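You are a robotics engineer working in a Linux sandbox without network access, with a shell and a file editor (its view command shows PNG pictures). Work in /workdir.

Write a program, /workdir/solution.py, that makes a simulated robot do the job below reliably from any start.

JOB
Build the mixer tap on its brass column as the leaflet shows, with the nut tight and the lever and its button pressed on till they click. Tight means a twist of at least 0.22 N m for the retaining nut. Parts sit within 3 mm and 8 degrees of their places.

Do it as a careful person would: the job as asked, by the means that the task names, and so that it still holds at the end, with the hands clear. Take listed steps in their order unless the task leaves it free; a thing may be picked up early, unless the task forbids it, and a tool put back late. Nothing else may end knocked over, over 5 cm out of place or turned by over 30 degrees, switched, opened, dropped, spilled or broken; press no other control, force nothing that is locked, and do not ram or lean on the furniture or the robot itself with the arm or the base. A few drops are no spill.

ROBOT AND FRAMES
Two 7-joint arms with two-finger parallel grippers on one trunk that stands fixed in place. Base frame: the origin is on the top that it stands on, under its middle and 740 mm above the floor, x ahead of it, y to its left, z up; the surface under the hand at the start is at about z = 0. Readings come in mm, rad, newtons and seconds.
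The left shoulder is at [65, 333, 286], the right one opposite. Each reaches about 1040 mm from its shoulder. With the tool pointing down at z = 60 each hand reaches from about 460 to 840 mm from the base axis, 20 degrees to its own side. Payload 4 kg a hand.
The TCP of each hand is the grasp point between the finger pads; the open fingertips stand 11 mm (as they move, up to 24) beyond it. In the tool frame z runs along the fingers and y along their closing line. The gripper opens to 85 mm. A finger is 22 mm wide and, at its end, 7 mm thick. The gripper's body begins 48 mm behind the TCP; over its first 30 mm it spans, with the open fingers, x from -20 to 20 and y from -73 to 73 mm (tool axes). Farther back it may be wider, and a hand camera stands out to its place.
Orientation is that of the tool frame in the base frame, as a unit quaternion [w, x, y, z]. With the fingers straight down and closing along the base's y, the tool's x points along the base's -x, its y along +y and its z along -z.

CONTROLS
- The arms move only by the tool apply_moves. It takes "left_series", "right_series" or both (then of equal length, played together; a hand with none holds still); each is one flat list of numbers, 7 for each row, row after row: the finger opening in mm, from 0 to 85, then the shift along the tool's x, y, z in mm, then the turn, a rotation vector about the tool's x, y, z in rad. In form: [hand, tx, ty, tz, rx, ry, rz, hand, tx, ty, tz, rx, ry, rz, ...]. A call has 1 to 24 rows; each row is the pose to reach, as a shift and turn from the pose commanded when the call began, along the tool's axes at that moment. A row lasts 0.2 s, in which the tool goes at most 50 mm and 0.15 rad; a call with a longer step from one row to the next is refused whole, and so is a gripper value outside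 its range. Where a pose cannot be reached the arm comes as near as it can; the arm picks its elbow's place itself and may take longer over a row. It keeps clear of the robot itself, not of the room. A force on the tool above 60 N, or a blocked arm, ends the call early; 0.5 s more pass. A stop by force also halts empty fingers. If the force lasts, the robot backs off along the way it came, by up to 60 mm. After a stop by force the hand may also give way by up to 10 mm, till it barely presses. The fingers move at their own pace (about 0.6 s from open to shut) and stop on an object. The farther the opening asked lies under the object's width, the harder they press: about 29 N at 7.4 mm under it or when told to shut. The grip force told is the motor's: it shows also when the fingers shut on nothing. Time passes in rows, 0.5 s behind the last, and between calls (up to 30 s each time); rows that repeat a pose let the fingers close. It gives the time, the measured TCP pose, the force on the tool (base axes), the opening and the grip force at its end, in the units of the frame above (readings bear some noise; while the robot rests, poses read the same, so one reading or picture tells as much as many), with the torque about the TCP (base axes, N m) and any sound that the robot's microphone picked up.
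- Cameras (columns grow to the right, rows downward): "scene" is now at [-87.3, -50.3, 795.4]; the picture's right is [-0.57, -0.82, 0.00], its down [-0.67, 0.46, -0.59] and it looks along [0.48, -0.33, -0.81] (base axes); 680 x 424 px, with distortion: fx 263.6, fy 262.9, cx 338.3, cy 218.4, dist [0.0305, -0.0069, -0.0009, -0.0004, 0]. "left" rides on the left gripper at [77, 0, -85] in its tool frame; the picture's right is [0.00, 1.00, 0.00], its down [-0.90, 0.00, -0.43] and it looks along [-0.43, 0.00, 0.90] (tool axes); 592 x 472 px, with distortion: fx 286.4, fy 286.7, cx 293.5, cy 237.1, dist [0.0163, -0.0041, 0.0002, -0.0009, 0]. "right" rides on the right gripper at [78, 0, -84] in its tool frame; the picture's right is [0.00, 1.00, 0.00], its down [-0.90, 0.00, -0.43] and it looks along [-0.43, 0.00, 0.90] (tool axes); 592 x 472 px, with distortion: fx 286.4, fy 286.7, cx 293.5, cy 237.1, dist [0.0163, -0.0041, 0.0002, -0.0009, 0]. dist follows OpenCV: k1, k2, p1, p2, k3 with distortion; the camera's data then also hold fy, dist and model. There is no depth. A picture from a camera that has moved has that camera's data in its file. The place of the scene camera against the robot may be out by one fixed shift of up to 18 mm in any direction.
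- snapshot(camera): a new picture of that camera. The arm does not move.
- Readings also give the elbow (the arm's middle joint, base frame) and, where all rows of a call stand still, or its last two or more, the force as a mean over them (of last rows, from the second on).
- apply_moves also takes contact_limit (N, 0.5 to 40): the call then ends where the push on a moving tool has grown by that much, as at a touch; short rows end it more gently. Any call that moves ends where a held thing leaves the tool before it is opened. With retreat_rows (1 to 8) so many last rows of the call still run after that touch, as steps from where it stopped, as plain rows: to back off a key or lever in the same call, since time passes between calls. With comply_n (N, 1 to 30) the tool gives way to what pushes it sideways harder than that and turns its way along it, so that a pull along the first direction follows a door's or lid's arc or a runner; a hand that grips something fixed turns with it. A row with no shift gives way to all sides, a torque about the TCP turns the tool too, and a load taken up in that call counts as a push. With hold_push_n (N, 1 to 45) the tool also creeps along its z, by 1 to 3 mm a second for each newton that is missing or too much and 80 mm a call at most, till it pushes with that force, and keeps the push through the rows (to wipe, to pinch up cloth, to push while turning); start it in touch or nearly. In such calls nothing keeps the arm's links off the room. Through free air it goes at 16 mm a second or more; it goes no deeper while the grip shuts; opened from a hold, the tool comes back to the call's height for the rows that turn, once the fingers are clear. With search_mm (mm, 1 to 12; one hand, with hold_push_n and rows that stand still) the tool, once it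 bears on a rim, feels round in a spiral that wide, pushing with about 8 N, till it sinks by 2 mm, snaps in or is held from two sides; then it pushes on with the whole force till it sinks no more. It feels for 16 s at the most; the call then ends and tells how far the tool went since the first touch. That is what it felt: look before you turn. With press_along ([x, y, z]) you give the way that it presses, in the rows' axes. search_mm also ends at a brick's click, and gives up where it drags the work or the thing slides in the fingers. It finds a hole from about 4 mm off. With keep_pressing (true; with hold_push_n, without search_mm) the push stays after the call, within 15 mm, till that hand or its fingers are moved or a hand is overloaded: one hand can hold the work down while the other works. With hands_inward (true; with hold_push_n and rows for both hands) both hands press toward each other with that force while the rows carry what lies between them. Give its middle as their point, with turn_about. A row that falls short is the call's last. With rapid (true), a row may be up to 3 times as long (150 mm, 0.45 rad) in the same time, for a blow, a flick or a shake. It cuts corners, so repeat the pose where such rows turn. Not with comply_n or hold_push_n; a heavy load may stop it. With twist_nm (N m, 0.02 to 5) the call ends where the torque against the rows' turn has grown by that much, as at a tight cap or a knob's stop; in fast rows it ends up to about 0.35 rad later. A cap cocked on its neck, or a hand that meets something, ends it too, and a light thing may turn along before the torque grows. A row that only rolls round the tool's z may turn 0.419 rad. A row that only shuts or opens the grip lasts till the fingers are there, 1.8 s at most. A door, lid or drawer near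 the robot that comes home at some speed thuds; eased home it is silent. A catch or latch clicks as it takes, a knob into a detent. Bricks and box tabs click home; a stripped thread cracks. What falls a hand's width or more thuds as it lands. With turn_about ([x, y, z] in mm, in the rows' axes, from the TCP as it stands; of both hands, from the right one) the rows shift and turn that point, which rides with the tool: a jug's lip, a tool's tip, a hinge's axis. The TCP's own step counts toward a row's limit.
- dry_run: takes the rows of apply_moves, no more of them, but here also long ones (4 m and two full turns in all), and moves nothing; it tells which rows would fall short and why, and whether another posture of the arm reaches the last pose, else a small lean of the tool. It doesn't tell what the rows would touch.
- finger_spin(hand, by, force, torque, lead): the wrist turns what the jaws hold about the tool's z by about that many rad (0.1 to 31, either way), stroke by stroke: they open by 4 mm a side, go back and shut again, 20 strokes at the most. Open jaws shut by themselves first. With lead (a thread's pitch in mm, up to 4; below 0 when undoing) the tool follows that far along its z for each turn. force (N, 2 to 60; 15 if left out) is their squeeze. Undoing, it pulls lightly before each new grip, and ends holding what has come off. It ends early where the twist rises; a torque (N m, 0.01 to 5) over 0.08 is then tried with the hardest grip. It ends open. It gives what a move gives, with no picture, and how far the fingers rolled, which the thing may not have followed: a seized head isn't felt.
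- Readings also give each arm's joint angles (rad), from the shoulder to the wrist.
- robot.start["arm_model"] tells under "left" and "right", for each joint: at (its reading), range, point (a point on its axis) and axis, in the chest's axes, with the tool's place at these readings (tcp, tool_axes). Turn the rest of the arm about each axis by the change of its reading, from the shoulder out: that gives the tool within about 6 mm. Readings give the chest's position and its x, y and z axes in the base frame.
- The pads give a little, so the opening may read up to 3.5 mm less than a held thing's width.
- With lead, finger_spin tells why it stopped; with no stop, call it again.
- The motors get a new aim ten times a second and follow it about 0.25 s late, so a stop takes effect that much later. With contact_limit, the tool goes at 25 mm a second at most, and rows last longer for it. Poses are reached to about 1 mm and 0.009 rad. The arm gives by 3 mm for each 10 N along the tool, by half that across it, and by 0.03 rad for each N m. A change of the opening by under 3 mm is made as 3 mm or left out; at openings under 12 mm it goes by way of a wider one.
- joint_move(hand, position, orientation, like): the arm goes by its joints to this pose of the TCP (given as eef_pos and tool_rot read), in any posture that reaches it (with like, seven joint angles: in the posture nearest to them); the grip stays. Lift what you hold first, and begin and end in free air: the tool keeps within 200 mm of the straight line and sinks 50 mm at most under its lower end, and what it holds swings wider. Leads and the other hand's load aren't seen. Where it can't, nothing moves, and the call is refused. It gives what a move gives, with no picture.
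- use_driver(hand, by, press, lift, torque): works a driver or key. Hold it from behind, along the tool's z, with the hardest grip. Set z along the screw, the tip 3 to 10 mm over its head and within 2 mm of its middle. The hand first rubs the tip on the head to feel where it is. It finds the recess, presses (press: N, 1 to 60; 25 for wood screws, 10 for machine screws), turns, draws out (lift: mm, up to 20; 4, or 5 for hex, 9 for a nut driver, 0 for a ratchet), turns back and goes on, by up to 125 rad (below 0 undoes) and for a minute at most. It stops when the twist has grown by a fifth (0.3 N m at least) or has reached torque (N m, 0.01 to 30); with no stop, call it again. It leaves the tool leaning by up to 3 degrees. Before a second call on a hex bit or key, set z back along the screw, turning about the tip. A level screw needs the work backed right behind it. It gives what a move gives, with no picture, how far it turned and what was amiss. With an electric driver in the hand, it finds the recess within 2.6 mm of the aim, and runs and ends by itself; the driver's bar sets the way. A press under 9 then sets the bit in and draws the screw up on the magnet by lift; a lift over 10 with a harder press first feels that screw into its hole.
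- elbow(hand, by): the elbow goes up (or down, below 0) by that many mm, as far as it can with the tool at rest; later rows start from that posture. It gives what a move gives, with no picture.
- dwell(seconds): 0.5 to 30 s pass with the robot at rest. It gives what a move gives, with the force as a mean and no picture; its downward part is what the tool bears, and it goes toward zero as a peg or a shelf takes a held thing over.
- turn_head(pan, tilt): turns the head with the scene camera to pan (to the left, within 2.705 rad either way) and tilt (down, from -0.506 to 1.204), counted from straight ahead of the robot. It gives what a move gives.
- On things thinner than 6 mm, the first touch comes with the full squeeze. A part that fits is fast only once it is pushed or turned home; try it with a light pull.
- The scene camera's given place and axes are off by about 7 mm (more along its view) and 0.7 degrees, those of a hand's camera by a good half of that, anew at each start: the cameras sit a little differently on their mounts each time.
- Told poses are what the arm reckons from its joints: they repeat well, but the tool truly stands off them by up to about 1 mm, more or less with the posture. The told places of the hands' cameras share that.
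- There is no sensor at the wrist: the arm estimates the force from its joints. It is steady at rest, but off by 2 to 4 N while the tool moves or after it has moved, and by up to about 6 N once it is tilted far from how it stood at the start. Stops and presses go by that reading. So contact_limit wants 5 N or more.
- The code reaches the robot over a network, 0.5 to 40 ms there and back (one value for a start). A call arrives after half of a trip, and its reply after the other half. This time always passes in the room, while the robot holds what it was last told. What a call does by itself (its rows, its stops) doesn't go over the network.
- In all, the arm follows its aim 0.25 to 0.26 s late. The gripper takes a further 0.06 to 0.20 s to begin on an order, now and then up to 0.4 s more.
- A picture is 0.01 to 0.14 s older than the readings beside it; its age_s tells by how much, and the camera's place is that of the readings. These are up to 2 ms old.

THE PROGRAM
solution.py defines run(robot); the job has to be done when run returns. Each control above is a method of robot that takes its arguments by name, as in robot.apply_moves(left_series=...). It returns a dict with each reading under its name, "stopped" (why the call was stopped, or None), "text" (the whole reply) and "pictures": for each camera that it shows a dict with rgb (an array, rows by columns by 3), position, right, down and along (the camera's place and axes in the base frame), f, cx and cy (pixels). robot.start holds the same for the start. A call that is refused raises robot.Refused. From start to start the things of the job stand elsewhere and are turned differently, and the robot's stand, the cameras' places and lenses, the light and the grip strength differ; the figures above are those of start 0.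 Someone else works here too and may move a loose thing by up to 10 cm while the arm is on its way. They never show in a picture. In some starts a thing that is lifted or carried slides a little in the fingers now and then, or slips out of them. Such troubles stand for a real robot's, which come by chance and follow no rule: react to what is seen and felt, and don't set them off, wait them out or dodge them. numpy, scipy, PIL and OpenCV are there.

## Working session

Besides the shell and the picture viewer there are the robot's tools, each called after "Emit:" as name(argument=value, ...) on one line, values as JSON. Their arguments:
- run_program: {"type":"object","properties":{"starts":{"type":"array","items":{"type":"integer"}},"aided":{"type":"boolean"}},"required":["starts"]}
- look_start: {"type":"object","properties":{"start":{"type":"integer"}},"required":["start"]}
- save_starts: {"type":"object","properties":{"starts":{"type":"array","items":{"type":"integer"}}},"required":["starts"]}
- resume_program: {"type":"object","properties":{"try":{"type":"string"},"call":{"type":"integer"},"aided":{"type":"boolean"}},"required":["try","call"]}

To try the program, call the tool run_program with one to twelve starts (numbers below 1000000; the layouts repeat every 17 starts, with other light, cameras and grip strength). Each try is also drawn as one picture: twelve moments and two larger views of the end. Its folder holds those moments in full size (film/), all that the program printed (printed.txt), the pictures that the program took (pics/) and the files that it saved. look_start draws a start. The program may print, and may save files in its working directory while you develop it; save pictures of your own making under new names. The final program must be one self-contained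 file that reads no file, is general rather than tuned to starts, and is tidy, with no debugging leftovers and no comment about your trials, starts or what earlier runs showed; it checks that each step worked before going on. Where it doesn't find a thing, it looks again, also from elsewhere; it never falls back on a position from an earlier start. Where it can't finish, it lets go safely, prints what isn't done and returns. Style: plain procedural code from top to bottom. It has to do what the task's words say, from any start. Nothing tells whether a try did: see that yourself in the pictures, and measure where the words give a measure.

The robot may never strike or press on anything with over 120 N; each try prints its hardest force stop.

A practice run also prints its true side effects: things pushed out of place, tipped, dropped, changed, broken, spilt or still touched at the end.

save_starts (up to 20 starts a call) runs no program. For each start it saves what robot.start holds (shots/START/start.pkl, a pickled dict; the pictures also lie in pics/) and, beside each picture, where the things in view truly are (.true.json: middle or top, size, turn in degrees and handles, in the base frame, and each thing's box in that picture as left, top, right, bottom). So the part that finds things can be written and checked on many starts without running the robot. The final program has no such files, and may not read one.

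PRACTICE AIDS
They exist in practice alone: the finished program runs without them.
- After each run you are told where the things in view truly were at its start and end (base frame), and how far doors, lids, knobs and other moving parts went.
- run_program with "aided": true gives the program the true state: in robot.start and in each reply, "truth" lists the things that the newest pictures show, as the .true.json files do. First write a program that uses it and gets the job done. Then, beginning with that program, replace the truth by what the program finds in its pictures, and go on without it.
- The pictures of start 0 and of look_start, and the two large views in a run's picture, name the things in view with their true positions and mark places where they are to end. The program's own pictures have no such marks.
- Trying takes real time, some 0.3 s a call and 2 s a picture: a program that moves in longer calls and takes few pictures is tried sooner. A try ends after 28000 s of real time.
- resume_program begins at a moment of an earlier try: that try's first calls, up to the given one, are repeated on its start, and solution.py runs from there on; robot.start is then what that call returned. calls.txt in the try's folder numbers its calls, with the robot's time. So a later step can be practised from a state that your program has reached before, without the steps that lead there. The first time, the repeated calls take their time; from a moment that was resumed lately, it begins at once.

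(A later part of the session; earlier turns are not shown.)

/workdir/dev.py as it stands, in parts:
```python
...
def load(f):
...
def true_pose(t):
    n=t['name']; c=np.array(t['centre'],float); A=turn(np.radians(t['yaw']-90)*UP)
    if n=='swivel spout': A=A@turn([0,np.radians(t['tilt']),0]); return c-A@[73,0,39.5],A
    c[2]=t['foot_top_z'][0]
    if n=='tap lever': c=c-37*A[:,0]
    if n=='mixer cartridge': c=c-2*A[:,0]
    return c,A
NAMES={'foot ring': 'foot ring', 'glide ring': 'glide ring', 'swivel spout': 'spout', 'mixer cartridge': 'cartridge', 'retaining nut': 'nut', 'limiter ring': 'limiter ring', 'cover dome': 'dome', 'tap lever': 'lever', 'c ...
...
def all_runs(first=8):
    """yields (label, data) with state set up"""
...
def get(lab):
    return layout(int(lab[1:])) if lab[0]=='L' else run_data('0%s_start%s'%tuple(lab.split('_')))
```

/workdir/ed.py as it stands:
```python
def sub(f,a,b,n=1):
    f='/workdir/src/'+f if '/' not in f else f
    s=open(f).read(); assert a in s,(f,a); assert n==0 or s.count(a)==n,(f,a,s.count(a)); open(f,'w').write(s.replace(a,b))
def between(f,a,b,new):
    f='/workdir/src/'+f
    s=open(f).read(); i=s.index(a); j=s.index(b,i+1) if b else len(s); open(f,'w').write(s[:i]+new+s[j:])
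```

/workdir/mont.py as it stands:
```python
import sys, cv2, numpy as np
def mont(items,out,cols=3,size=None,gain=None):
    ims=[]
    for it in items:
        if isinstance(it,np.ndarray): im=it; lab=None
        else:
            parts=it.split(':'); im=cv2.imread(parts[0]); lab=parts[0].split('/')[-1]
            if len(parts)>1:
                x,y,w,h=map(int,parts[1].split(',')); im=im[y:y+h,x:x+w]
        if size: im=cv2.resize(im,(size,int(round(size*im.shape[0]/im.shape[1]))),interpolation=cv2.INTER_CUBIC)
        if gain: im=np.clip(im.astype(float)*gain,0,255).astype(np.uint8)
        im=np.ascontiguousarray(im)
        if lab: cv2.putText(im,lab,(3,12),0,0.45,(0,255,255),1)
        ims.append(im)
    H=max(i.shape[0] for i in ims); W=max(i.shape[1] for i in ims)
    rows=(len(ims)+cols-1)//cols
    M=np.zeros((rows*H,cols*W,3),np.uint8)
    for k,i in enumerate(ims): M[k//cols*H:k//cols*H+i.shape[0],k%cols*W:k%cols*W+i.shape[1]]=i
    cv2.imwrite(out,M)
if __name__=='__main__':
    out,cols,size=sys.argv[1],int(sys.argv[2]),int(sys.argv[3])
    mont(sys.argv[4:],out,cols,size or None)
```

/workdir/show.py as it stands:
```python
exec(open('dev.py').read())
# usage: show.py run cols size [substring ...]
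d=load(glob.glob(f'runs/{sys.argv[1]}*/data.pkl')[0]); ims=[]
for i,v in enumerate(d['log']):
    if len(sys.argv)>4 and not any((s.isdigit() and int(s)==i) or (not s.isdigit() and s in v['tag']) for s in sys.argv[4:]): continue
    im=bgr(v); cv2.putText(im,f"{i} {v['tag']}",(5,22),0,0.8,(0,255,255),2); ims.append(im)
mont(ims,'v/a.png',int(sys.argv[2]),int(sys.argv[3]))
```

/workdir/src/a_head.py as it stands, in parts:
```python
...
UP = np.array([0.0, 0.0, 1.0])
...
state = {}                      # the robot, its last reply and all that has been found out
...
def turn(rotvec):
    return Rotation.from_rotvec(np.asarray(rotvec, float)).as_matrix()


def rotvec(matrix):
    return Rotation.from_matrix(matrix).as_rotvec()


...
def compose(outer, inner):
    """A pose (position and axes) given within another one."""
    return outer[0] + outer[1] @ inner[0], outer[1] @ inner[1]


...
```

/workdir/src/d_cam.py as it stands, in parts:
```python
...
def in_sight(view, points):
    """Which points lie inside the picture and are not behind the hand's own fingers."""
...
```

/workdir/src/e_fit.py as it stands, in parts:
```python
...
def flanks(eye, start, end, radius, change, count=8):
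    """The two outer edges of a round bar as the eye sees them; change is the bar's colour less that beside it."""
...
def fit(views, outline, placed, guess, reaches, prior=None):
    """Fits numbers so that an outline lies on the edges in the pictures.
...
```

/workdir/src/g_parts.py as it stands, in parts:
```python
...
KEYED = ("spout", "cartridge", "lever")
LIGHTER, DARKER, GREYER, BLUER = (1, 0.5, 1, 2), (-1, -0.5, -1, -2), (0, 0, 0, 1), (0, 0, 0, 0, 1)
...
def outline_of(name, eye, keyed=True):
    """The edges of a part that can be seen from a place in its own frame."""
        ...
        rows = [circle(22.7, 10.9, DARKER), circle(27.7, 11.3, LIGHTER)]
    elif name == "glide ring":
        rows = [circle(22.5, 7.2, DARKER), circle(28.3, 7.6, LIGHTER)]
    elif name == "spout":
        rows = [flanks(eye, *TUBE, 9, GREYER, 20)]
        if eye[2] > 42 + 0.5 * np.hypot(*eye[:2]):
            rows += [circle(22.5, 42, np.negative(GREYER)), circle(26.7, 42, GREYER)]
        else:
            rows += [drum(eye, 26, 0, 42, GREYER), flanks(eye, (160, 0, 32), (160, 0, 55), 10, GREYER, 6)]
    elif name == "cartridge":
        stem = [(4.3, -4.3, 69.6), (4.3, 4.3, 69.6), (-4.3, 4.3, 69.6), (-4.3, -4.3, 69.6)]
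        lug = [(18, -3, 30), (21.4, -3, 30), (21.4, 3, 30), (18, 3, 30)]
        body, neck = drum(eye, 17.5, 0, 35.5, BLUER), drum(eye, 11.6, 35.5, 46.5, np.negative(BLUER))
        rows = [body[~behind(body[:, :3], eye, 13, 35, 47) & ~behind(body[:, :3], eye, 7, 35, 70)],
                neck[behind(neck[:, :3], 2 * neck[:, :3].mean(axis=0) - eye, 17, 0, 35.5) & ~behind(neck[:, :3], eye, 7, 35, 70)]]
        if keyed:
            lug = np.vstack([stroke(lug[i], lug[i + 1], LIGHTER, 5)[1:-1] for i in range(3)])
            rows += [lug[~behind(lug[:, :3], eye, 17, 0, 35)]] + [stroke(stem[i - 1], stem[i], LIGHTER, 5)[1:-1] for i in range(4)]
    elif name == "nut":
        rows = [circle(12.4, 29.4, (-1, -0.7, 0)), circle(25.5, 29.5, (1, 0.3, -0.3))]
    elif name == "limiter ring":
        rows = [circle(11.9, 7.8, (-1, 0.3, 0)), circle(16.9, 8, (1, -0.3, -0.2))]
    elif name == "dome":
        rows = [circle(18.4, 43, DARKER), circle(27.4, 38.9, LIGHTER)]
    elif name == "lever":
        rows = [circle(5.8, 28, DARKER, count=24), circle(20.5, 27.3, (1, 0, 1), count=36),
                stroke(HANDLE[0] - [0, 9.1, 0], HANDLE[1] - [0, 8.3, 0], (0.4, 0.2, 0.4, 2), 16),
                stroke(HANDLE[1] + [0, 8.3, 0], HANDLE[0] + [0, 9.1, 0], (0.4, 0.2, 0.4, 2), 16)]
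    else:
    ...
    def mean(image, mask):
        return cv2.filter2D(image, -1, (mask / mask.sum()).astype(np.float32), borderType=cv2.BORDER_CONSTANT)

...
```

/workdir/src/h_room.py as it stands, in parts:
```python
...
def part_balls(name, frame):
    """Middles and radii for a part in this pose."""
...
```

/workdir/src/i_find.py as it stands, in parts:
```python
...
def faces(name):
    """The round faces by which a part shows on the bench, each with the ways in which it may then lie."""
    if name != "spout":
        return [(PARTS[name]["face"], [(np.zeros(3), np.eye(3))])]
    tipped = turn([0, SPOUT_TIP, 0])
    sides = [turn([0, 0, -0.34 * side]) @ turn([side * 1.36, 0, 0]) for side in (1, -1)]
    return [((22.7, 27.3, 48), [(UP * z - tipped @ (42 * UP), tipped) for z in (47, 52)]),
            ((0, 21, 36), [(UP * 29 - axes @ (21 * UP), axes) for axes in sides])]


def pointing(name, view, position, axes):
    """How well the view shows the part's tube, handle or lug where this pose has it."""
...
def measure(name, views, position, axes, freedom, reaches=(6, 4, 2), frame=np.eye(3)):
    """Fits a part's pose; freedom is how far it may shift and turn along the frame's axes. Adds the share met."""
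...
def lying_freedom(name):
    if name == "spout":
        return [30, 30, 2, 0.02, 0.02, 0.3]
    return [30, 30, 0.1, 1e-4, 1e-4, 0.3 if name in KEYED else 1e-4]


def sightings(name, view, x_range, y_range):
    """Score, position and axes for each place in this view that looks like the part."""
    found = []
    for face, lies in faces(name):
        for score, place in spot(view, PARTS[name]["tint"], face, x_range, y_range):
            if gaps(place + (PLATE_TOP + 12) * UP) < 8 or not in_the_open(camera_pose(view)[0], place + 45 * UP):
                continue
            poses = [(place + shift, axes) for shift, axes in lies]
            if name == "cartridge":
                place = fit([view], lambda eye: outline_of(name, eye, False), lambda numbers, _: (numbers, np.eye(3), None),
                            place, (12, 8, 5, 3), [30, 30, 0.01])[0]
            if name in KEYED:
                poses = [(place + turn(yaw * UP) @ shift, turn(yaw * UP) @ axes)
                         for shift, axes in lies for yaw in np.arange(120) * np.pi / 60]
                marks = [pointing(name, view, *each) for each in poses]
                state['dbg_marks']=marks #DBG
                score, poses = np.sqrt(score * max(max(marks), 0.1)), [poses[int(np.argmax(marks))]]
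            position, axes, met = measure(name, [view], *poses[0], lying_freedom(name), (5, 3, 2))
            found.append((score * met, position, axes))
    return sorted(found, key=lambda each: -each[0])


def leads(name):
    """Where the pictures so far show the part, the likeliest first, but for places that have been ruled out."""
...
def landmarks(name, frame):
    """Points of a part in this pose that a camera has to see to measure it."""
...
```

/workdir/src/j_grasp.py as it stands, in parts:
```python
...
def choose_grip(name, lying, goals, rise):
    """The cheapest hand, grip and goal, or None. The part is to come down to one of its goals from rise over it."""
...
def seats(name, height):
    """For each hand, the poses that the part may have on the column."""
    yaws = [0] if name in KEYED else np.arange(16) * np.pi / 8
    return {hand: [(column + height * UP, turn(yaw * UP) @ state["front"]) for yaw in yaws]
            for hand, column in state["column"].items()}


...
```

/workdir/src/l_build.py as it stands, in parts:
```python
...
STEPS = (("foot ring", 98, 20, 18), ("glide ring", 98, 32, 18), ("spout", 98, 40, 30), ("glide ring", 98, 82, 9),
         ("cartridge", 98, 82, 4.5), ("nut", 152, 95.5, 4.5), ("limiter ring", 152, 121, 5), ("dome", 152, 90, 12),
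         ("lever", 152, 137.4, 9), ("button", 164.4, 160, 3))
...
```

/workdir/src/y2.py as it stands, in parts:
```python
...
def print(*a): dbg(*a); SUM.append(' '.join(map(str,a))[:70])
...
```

View /workdir/v/a.png

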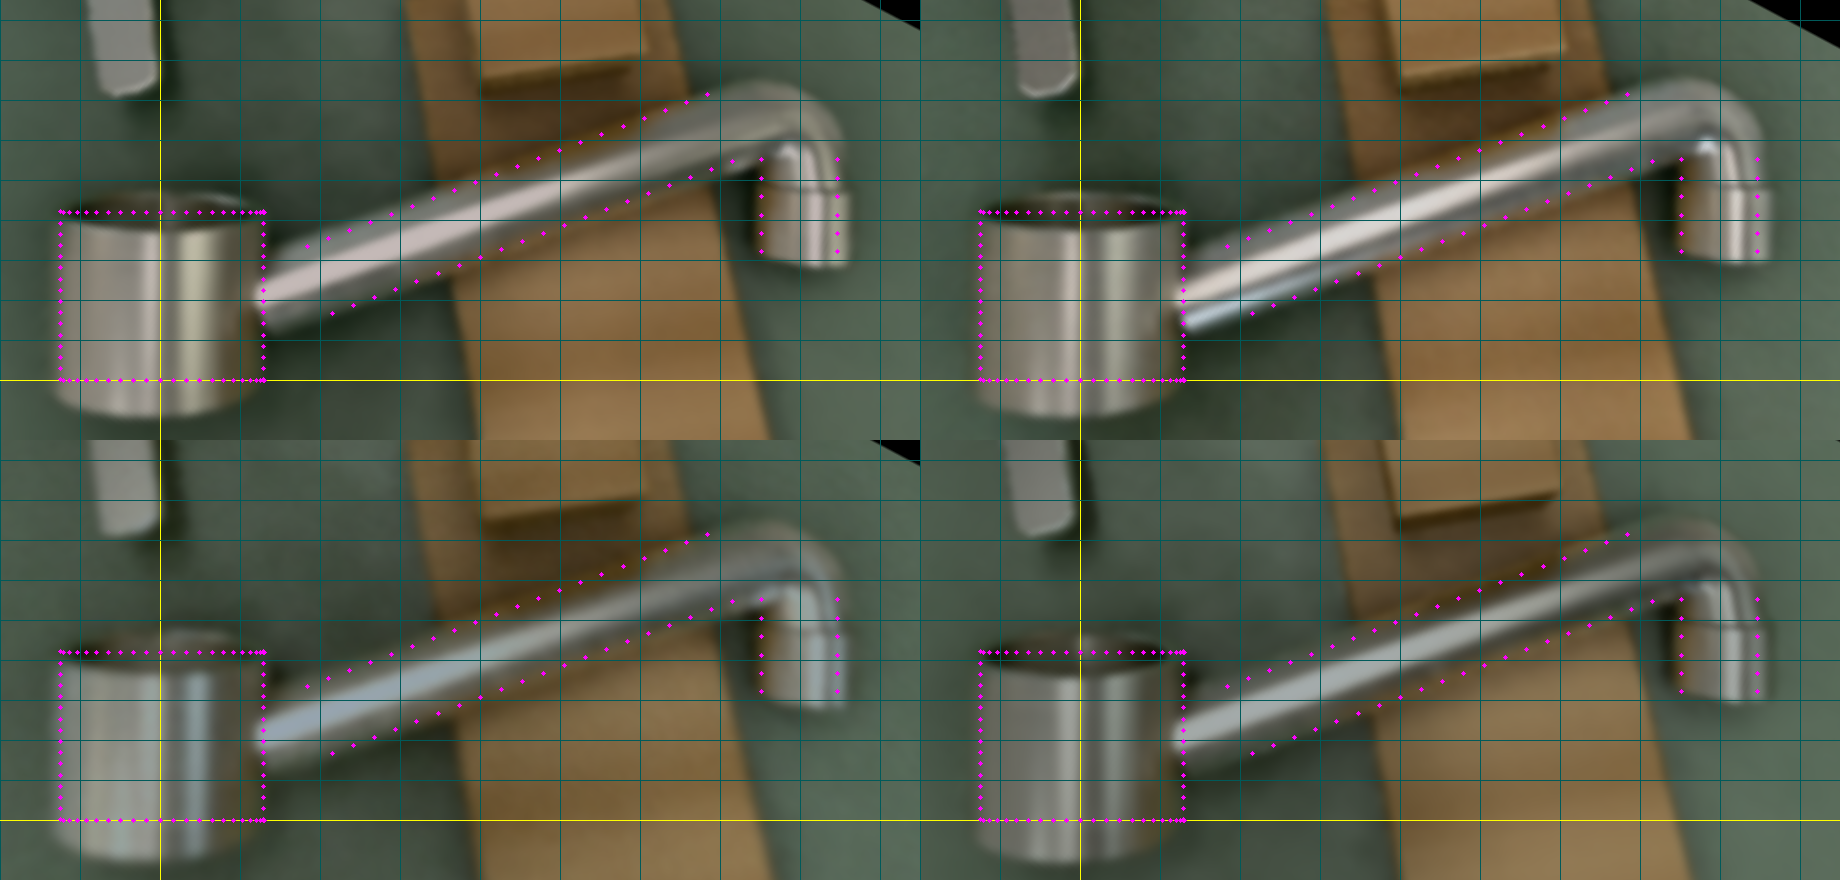

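```bash
cd /workdir && export OMP_NUM_THREADS=1; python - <<'E'
from ed import *
sub('src/g_parts.py','flanks(eye, (160, 0, 32), (160, 0, 55), 10, GREYER, 6)','flanks(eye, (161, 0, 31), (161, 0, 54), 10, GREYER, 8)')
sub('src/i_find.py','''    sides = [turn([0, 0, -0.34 * side]) @ turn([side * 1.36, 0, 0]) for side in (1, -1)]''','''    sides = [turn([0, 0.12, 0]) @ turn([side * 1.42, 0, 0]) for side in (1, -1)]''')
sub('src/i_find.py','''((0, 21, 36), [(UP * 29 - axes''','''((0, 20, 33), [(UP * 29 - axes''')
between('src/i_find.py','''            poses = [(place + shift, axes) for shift, axes in lies]
''','''    return sorted(found, key=lambda each: -each[0])


def leads''','''            if name == "cartridge":
                place = fit([view], lambda eye: outline_of(name, eye, False), lambda numbers, _: (numbers, np.eye(3), None),
                            place, (12, 8, 5, 3), [30, 30, 0.01])[0]
            fits = []
            for shift, axes in lies:
                poses = [(place + turn(yaw * UP) @ shift, turn(yaw * UP) @ axes)
                         for yaw in np.arange(120 if name in KEYED else 1) * np.pi / 60]
                marks = [pointing(name, view, *each) if name in KEYED else score for each in poses]
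                position, axes, met = measure(name, [view], *poses[np.argmax(marks)], lying_freedom(name), (5, 3, 2))
                fits.append((np.sqrt(score * max(*marks, 0.1)) * met, position, axes))
            found.append(max(fits, key=lambda each: each[0]))
''')
E
sed -n '/^def sightings/,/^def leads/p' src/i_find.py; cat > t_side2.py <<'E'
exec(open('dev.py').read())
p,A=pickle.load(open('v/side.pkl','rb')); p=np.array([273,-177.7,25.8])
for lab in ('33_136','33_153','33_170','33_187','25_102','L0'):
    d=get(lab); out=[]
    for i,v in enumerate(d['log']):
        if v['camera']!='right' or v.get('held') or 'hover' in v['tag'] or not in_sight(v,landmarks('spout',(p,A))).mean()>0.8: continue
        f=sightings('spout',v,*[(m-160,m+160) for m in p[:2]])
        tr=[e for e in f if np.linalg.norm(e[1]-p)<15]; fa=[e for e in f if np.linalg.norm(e[1]-p)>=15]
        out.append(f"{i}{v['tag'][-7:][:1]}:"+(f"{tr[0][0]:.2f} e{np.linalg.norm(tr[0][1]-p):.0f} a{np.degrees(np.linalg.norm(rotvec(tr[0][2]@A.T))):.0f}" if tr else '-')+f" F{fa[0][0] if fa else 0:.2f}")
    print(lab,' | '.join(out))
E
python t_side2.py
```

```text
def sightings(name, view, x_range, y_range):
    """Score, position and axes for each place in this view that looks like the part."""
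    found = []
    for face, lies in faces(name):
        for score, place in spot(view, PARTS[name]["tint"], face, x_range, y_range):
            if gaps(place + (PLATE_TOP + 12) * UP) < 8 or not in_the_open(camera_pose(view)[0], place + 45 * UP):
                continue
            poses = [(place + shift, axes) for shift, axes in lies]
            if name == "cartridge":
                place = fit([view], lambda eye: outline_of(name, eye, False), lambda numbers, _: (numbers, np.eye(3), None),
                            place, (12, 8, 5, 3), [30, 30, 0.01])[0]
            if name in KEYED:
                poses = [(place + turn(yaw * UP) @ shift, turn(yaw * UP) @ axes)
                         for shift, axes in lies for yaw in np.arange(120) * np.pi / 60]
                marks = [pointing(name, view, *each) for each in poses]
                state['dbg_marks']=marks #DBG
                score, poses = np.sqrt(score * max(max(marks), 0.1)), [poses[int(np.argmax(marks))]]
            position, axes, met = measure(name, [view], *poses[0], lying_freedom(name), (5, 3, 2))
            found.append((score * met, position, axes))
    return sorted(found, key=lambda each: -each[0])


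def leads(name):
33_136 1:- F0.14 | 3c:- F0.16 | 5c:- F0.14 | 14:0.33 e3 a4 F0.10 | 15:0.21 e6 a4 F0.08 | 18i:0.25 e4 a7 F0.09 | 19i:0.24 e13 a5 F0.14 | 20i:0.22 e10 a4 F0.06 | 21i:0.11 e10 a8 F0.16 | 22i:0.11 e7 a4 F0.07
33_153 1:- F0.20 | 3c:- F0.13 | 4c:- F0.16 | 5c:- F0.12 | 14:0.40 e4 a5 F0.10 | 15:0.24 e5 a4 F0.09 | 18i:- F0.10 | 19i:0.36 e3 a6 F0.06 | 20i:0.21 e6 a5 F0.07 | 21i:0.13 e8 a6 F0.18 | 22i:0.13 e3 a4 F0.05
33_170 1:- F0.11 | 3c:- F0.12 | 4c:- F0.11 | 5c:- F0.11 | 14:0.24 e3 a5 F0.09 | 15:0.18 e10 a6 F0.09 | 18i:- F0.09 | 19i:0.16 e10 a5 F0.08 | 20i:0.19 e8 a5 F0.09 | 21i:0.16 e8 a4 F0.05 | 22i:0.14 e8 a5 F0.10
33_187 1:- F0.18 | 3c:- F0.13 | 5c:- F0.09 | 14:0.26 e7 a5 F0.07 | 15:0.19 e4 a4 F0.08 | 18i:0.14 e10 a6 F0.05 | 19i:0.14 e8 a5 F0.04 | 20i:0.24 e9 a6 F0.09 | 21i:0.18 e11 a6 F0.06 | 22i:0.12 e8 a7 F0.12
25_102 1:- F0.16 | 3c:0.14 e13 a154 F0.14 | 5c:0.11 e5 a4 F0.11 | 14:0.28 e4 a5 F0.09 | 15:0.25 e9 a5 F0.08 | 38i:- F0.10 | 40i:- F0.08
L0 4c:- F0.11 | 12s:0.21 e14 a155 F0.12 | 13s:0.31 e1 a4 F0.17 | 14s:0.17 e9 a5 F0.10 | 29l:0.17 e3 a5 F0.11 | 30l:0.20 e8 a5 F0.07 | 31l:0.27 e5 a5 F0.17 | 32o:0.10 e14 a6 F0.04 | 33o:0.11 e10 a5 F0.00Traceback (most recent call last):
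  File "<stdin>", line 5, in <module>
  File "/workdir/ed.py", line 6, in between
    s=open(f).read(); i=s.index(a); j=s.index(b,i+1) if b else len(s); open(f,'w').write(s[:i]+new+s[j:])
      ~~~~^^^
FileNotFoundError: [Errno 2] No such file or directory: '/workdir/src/src/i_find.py'
```

```bash
cd /workdir && cat ed.py; grep -n "161\|GREYER, 6\|1.42\|(0, 20, 33)\|23.3" src/g_parts.py src/i_find.py src/k_handle.py
```

```text
def sub(f,a,b,n=1):
    f='/workdir/src/'+f if '/' not in f else f
    s=open(f).read(); assert a in s,(f,a); assert n==0 or s.count(a)==n,(f,a,s.count(a)); open(f,'w').write(s.replace(a,b))
def between(f,a,b,new):
    f='/workdir/src/'+f
    s=open(f).read(); i=s.index(a); j=s.index(b,i+1) if b else len(s); open(f,'w').write(s[:i]+new+s[j:])
src/g_parts.py:39:            rows += [drum(eye, 26, 0, 42, GREYER), flanks(eye, (161, 0, 31), (161, 0, 54), 10, GREYER, 8)]
src/i_find.py:142:    sides = [turn([0, 0.12, 0]) @ turn([side * 1.42, 0, 0]) for side in (1, -1)]
src/i_find.py:144:            ((0, 20, 33), [(UP * 29 - axes @ (21 * UP), axes) for axes in sides])]
src/k_handle.py:8:    opening = circle(23.3, 0, (0.3, 0.5, 1), count=96)
```

```bash
cd /workdir && export OMP_NUM_THREADS=1; python - <<'E'
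from ed import *
between('i_find.py','''            poses = [(place + shift, axes) for shift, axes in lies]
''','''    return sorted(found, key=lambda each: -each[0])


def leads''','''            if name == "cartridge":
                place = fit([view], lambda eye: outline_of(name, eye, False), lambda numbers, _: (numbers, np.eye(3), None),
                            place, (12, 8, 5, 3), [30, 30, 0.01])[0]
            fits = []
            for shift, axes in lies:
                poses = [(place + turn(yaw * UP) @ shift, turn(yaw * UP) @ axes)
                         for yaw in np.arange(120 if name in KEYED else 1) * np.pi / 60]
                marks = [pointing(name, view, *each) if name in KEYED else score for each in poses]
                reaches = (8, 5, 3, 2) if name == "spout" else (5, 3, 2)
                position, axes, met = measure(name, [view], *poses[np.argmax(marks)], lying_freedom(name), reaches)
                fits.append((np.sqrt(score * max(*marks, 0.1)) * met, position, axes))
            found.append(max(fits, key=lambda each: each[0]))
''')
sub('i_find.py','((0, 20, 33), [','((0, 25, 33), [')
E
python t_side2.py
```

```text
33_136 1:- F0.11 | 3c:- F0.12 | 5c:0.18 e4 a5 F0.10 | 14:0.48 e2 a4 F0.12 | 15:0.26 e6 a4 F0.08 | 18i:0.31 e2 a6 F0.08 | 19i:0.36 e6 a6 F0.10 | 20i:0.27 e2 a4 F0.08 | 21i:0.32 e2 a3 F0.08 | 22i:0.38 e1 a3 F0.08
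33_153 1:- F0.16 | 3c:- F0.14 | 4c:- F0.11 | 5c:0.18 e5 a3 F0.03 | 14:0.50 e4 a5 F0.10 | 15:0.26 e5 a4 F0.09 | 18i:0.36 e3 a7 F0.09 | 19i:0.47 e3 a6 F0.10 | 20i:0.33 e2 a4 F0.07 | 21i:0.28 e2 a3 F0.07 | 22i:0.41 e2 a2 F0.06
33_170 1:- F0.10 | 3c:- F0.12 | 4c:- F0.08 | 5c:0.19 e1 a4 F0.20 | 14:0.45 e3 a4 F0.10 | 15:0.23 e5 a5 F0.04 | 18i:0.27 e2 a3 F0.06 | 19i:0.33 e8 a6 F0.08 | 20i:0.19 e2 a4 F0.06 | 21i:0.26 e3 a3 F0.06 | 22i:0.18 e3 a3 F0.04
33_187 1:- F0.14 | 3c:0.11 e14 a155 F0.10 | 5c:0.15 e3 a3 F0.09 | 14:0.48 e4 a5 F0.08 | 15:0.24 e4 a4 F0.06 | 18i:0.28 e2 a3 F0.07 | 19i:0.37 e2 a3 F0.07 | 20i:0.38 e6 a7 F0.08 | 21i:0.28 e8 a7 F0.07 | 22i:0.28 e2 a3 F0.08
25_102 1:0.21 e6 a5 F0.15 | 3c:- F0.15 | 5c:- F0.09 | 14:0.43 e4 a5 F0.09 | 15:0.28 e4 a5 F0.07 | 38i:0.30 e4 a5 F0.05 | 40i:0.25 e3 a5 F0.08
L0 4c:- F0.10 | 12s:- F0.17 | 13s:0.37 e3 a3 F0.08 | 14s:0.30 e4 a4 F0.08 | 29l:0.34 e3 a3 F0.08 | 30l:0.25 e3 a4 F0.07 | 31l:0.34 e3 a5 F0.04 | 32o:0.22 e11 a5 F0.03 | 33o:0.31 e4 a4 F0.00
```

```bash
cd /workdir && export OMP_NUM_THREADS=1; cat t_plan.py; cat > t_shadow.py <<'E'
exec(open('dev.py').read())
for lab,d in all_runs():
    if lab[0]!='L': break
    state['bad grips']=[]; state['built']=['spout']; state['reply']={}
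    for tn,ts in d['truth'].items():
        n=NAMES.get(tn)
        if n in (None,'foot ring','spout'): continue
        for t in ts:
            if t['foot_top_z'][0]>10: continue
            ly=true_pose(t); b=part_balls(n,ly); loc=(b[:,:3]-state['plate'])@state['front']
            dist=(np.hypot(loc[:,0]-np.clip(loc[:,0],40,161),loc[:,1])-b[:,3]).min()
            if dist<75:
                step=[s for s in STEPS if s[0]==n][-1]; state['top']=step[1]
                c=choose_grip(n,ly,seats(n,step[2]),step[1]-step[2]+14)
                print(lab,n,np.round((ly[0]-state['plate'])@state['front']),'dist %.0f'%dist,'cost %.1f'%state['dbg_cost'],c and 'tilt %.2f'%np.arccos(min(1,-compose(ly,c[1])[1][2,2])),flush=True)
E
python t_shadow.py; python show.py 030_start144 4 480 lever
```

```text
exec(open('dev.py').read())
ST=(("foot ring",0,98,52),("glide ring",0,98,52),("swivel spout",0,98,40),("glide ring",1,98,82),("mixer cartridge",0,98,82),("retaining nut",0,152,95.5),("limiter ring",0,152,121),("cover dome",0,152,90),("tap lever",0,152,137.4),("cover button",0,165,160))
for i in map(int,sys.argv[1:]) if sys.argv[1:] else range(17):
    d=layout(i); t0=time.time()
    state['column']={h:c for h,c in state['column'].items() if np.hypot(*(c-shoulder(h))[:2])<620}
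    state['views']=[v for v in d['log'] if v['camera'] in CAL[i]]; state['leaflet']=find_leaflet([v for v in state['views'] if v['tag'] in('cal','survey')]); state['bad grips']=[]
    out=f"{i} "
    for name,k,entry,seat in ST:
        n=NAMES[name]; ly=true_pose(d['truth'][name][k]); state['top']=entry
        if i==0 and n=='spout':
            v=[v for v in d['log'] if v['tag']==name][2]; ly=sightings(n,v,*bench_area())[0][1:]
        r=choose_grip(n,ly,seats(n,seat),entry-seat+14); state['built'].append(n)
        if r is None: out+=n+' NONE | '; continue
        if state['dbg_cost']>5 or n=='spout':
            tool=compose(ly,r[1]); B=hand_balls(approach_opening(n)); way=[backed(tool,x) for x in (0,20,45,75)]
            state['built'].pop(); g=clutter(state['views'],ly[0],part_balls(n,ly))(balls_at(B,way),B[:,3]).min()
            out+=f"{n[:4]} {r[0][0]} {state['dbg_cost']:.1f} tilt{np.arccos(min(1,-tool[1][2,2])):.1f} st{strain(r[0],*tool):.1f} room{clearance(B,way):.0f} gap{g:.0f} "+(f"x{r[1][0][0]:.0f} cam{r[1][1][0,0]:.0f}" if n=='spout' else '')+' | '; state['built'].append(n)
    print(out,f"{time.time()-t0:.0f}s",flush=True)
L0 glide ring [229.  15.   0.] dist 41 cost 6.2 tilt 0.60
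L0 glide ring [132.  57.   0.] dist 30 cost 2.5 tilt 0.30
L0 lever [102. -41.   0.] dist 20 cost 12.3 tilt 0.30
L1 dome [199.  95.   0.] dist 73 cost 0.2 tilt 0.00
L3 dome [173. -10.   0.] dist -12 cost 9.9 tilt 0.80
L3 button [212.  65.   0.] dist 74 cost 0.9 tilt 0.10
L4 glide ring [184. -92.   0.] dist 67 cost 0.7 tilt 0.00
L4 cartridge [184.  44.   0.] dist 32 cost 3.1 tilt 0.10
L5 dome [117.   8.   0.] dist -21 cost 5.8 tilt 0.70
L6 cartridge [125. -84.   0.] dist 67 cost 1.3 tilt 0.00
L7 glide ring [178.  -0.   0.] dist -2 cost 6.9 tilt 0.70
L7 cartridge [253.   9.   0.] dist 74 cost 0.6 tilt 0.00
L8 lever [159. -44.   0.] dist -6 cost 19.2 tilt 0.70
L9 glide ring [162.   2.   0.] dist 3 cost 6.6 tilt 0.60
L11 nut [109.  51.   0.] dist 26 cost 2.4 tilt 0.10
L13 glide ring [121.  51.   0.] dist 23 cost 1.8 tilt 0.10
L14 limiter ring [149. -12.   0.] dist -4 cost 6.7 tilt 0.80
L15 lever [132. -41.   0.] dist 21 cost 11.2 tilt 0.60
L16 glide ring [177.  97.   0.] dist 72 cost 1.9 tilt 0.00
```

View /workdir/v/a.png

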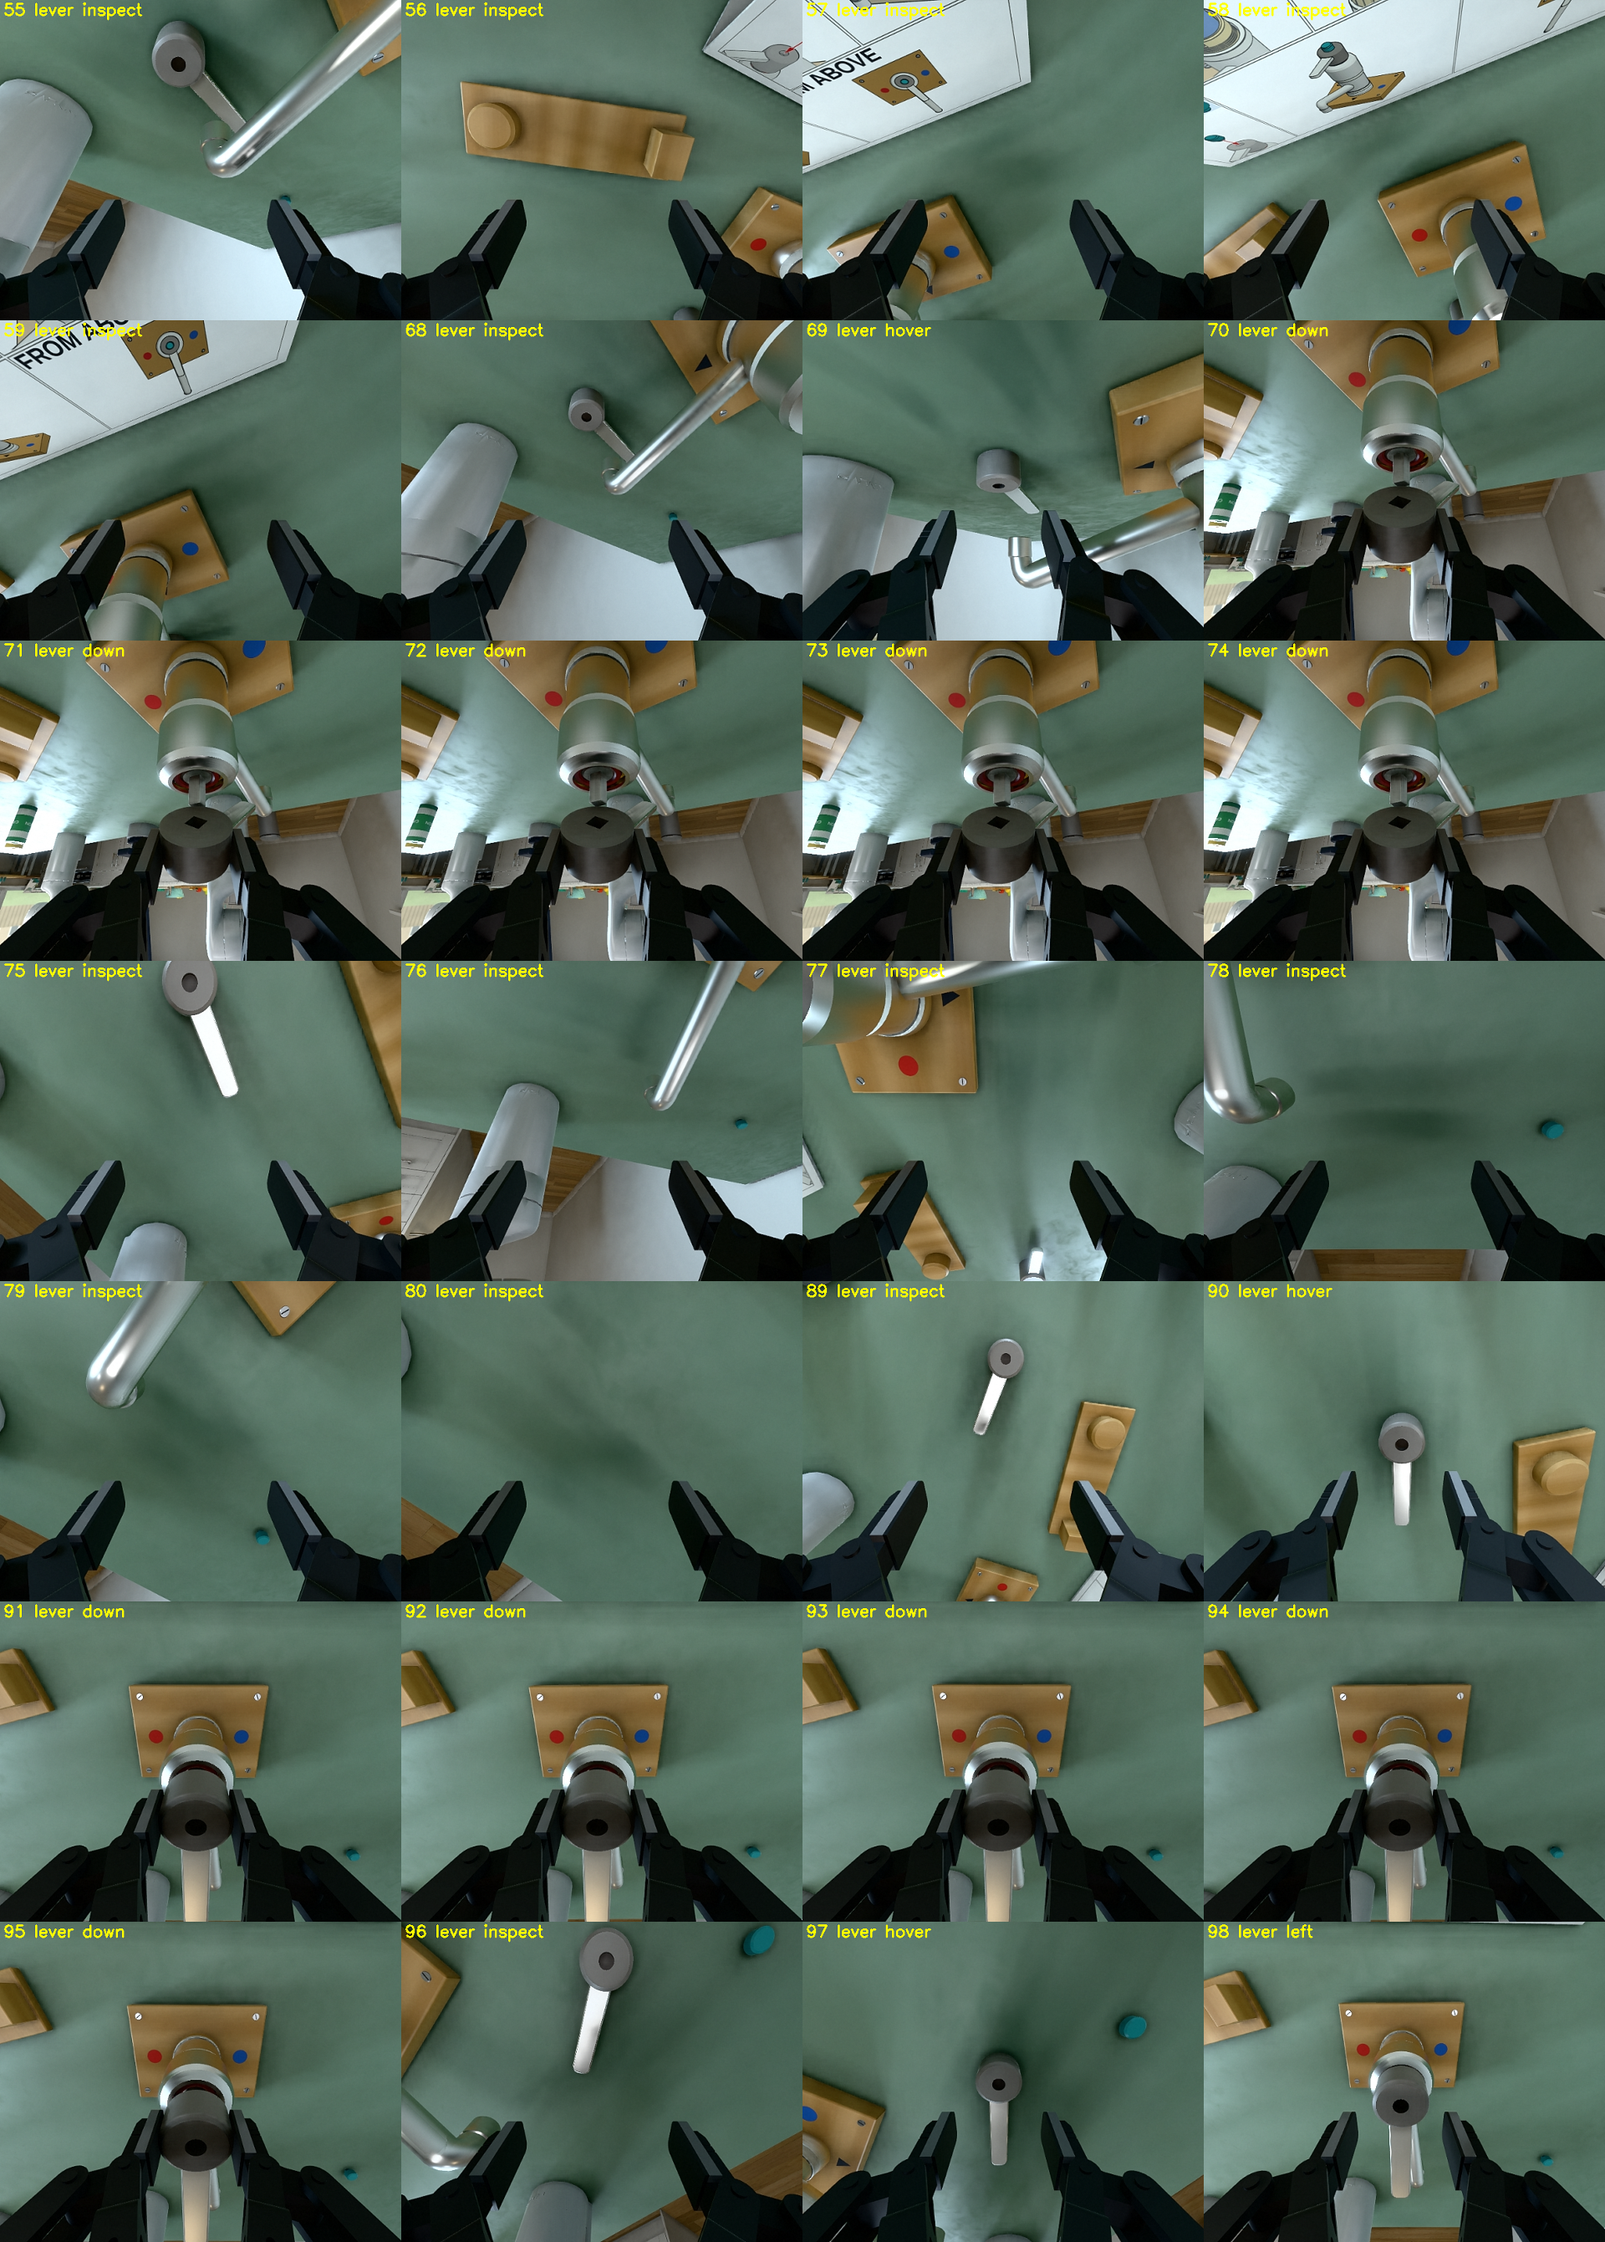

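```bash
cd /workdir && grep -h -i -E "spin|rolled|twist" runs/01[3-9]*/printed.txt runs/02[0-2]*/printed.txt | cut -c1-260 | head -40; grep -h "spin" runs/025*/log.txt runs/029*/log.txt | cut -c1-100 | sort | uniq -c | sort -rn | head -30
```

```text
['fingers rolled: 3.142', 'strokes: 2'] ['stopped', 'text', 't', 'fingers rolled', 'strokes', 'truth', 'pictures']
['fingers rolled: 3.142', 'strokes: 3'] 
['fingers rolled: 3.142', 'strokes: 3'] 
['fingers rolled: 3.142', 'strokes: 3'] 
['fingers rolled: 3.142', 'strokes: 3'] 
['fingers rolled: 3.142', 'strokes: 3'] 
6 [386.1 -35.8 119.5] -0.773 F[ 1.  0. -0.] T[ 0.08  0.08 -0.23] w64.0 g0.0  the twist at the wrist ro [([385.0, -35.0, 106.0], 0, -167.0, [91.0, 121.0])]
['fingers rolled: 0.017', 'strokes: 2', 'stopped: the twist at the wrist rose to the torque asked for'] 
      2  spin the twist at the wrist rose to the torque asked for 0.017 2 -3.7 
      1  spin the twist at the wrist rose to the torque asked for 7.086 4 -3.6 
      1  spin the twist at the wrist rose to the torque asked for 6.912 5 -3.4 
      1  spin the twist at the wrist rose to the torque asked for 6.894 5 -3.4 
      1  spin the twist at the wrist rose to the torque asked for 6.894 5 -3.3 
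      1  spin the twist at the wrist rose to the torque asked for 6.842 4 -3.9 
      1  spin the twist at the wrist rose to the torque asked for 6.824 4 -3.9 
      1  spin the twist at the wrist rose to the torque asked for 6.65 4 -4.2 
      1  spin the twist at the wrist rose to the torque asked for 1.257 3 -2.0 
      1  spin the twist at the wrist rose to the torque asked for 0.262 2 -3.6 
      1  spin the twist at the wrist rose to the torque asked for 0.017 2 -3.9 
      1  spin the twist at the wrist rose to the torque asked for 0.0 2 -4.8 
      1  spin the twist at the wrist rose to the torque asked for 0.0 2 -3.8 
      1  spin None 12.008 5 -2.5 
      1  spin None 12.008 5 -2.4 
      1  spin None 12.008 5 -2.2 
      1  spin None 12.008 5 -2.1 
      1  spin None 12.008 5 -2.0 
      1  spin None 12.008 5 -1.6 
      1  spin None 12.008 5 -1.4 
```

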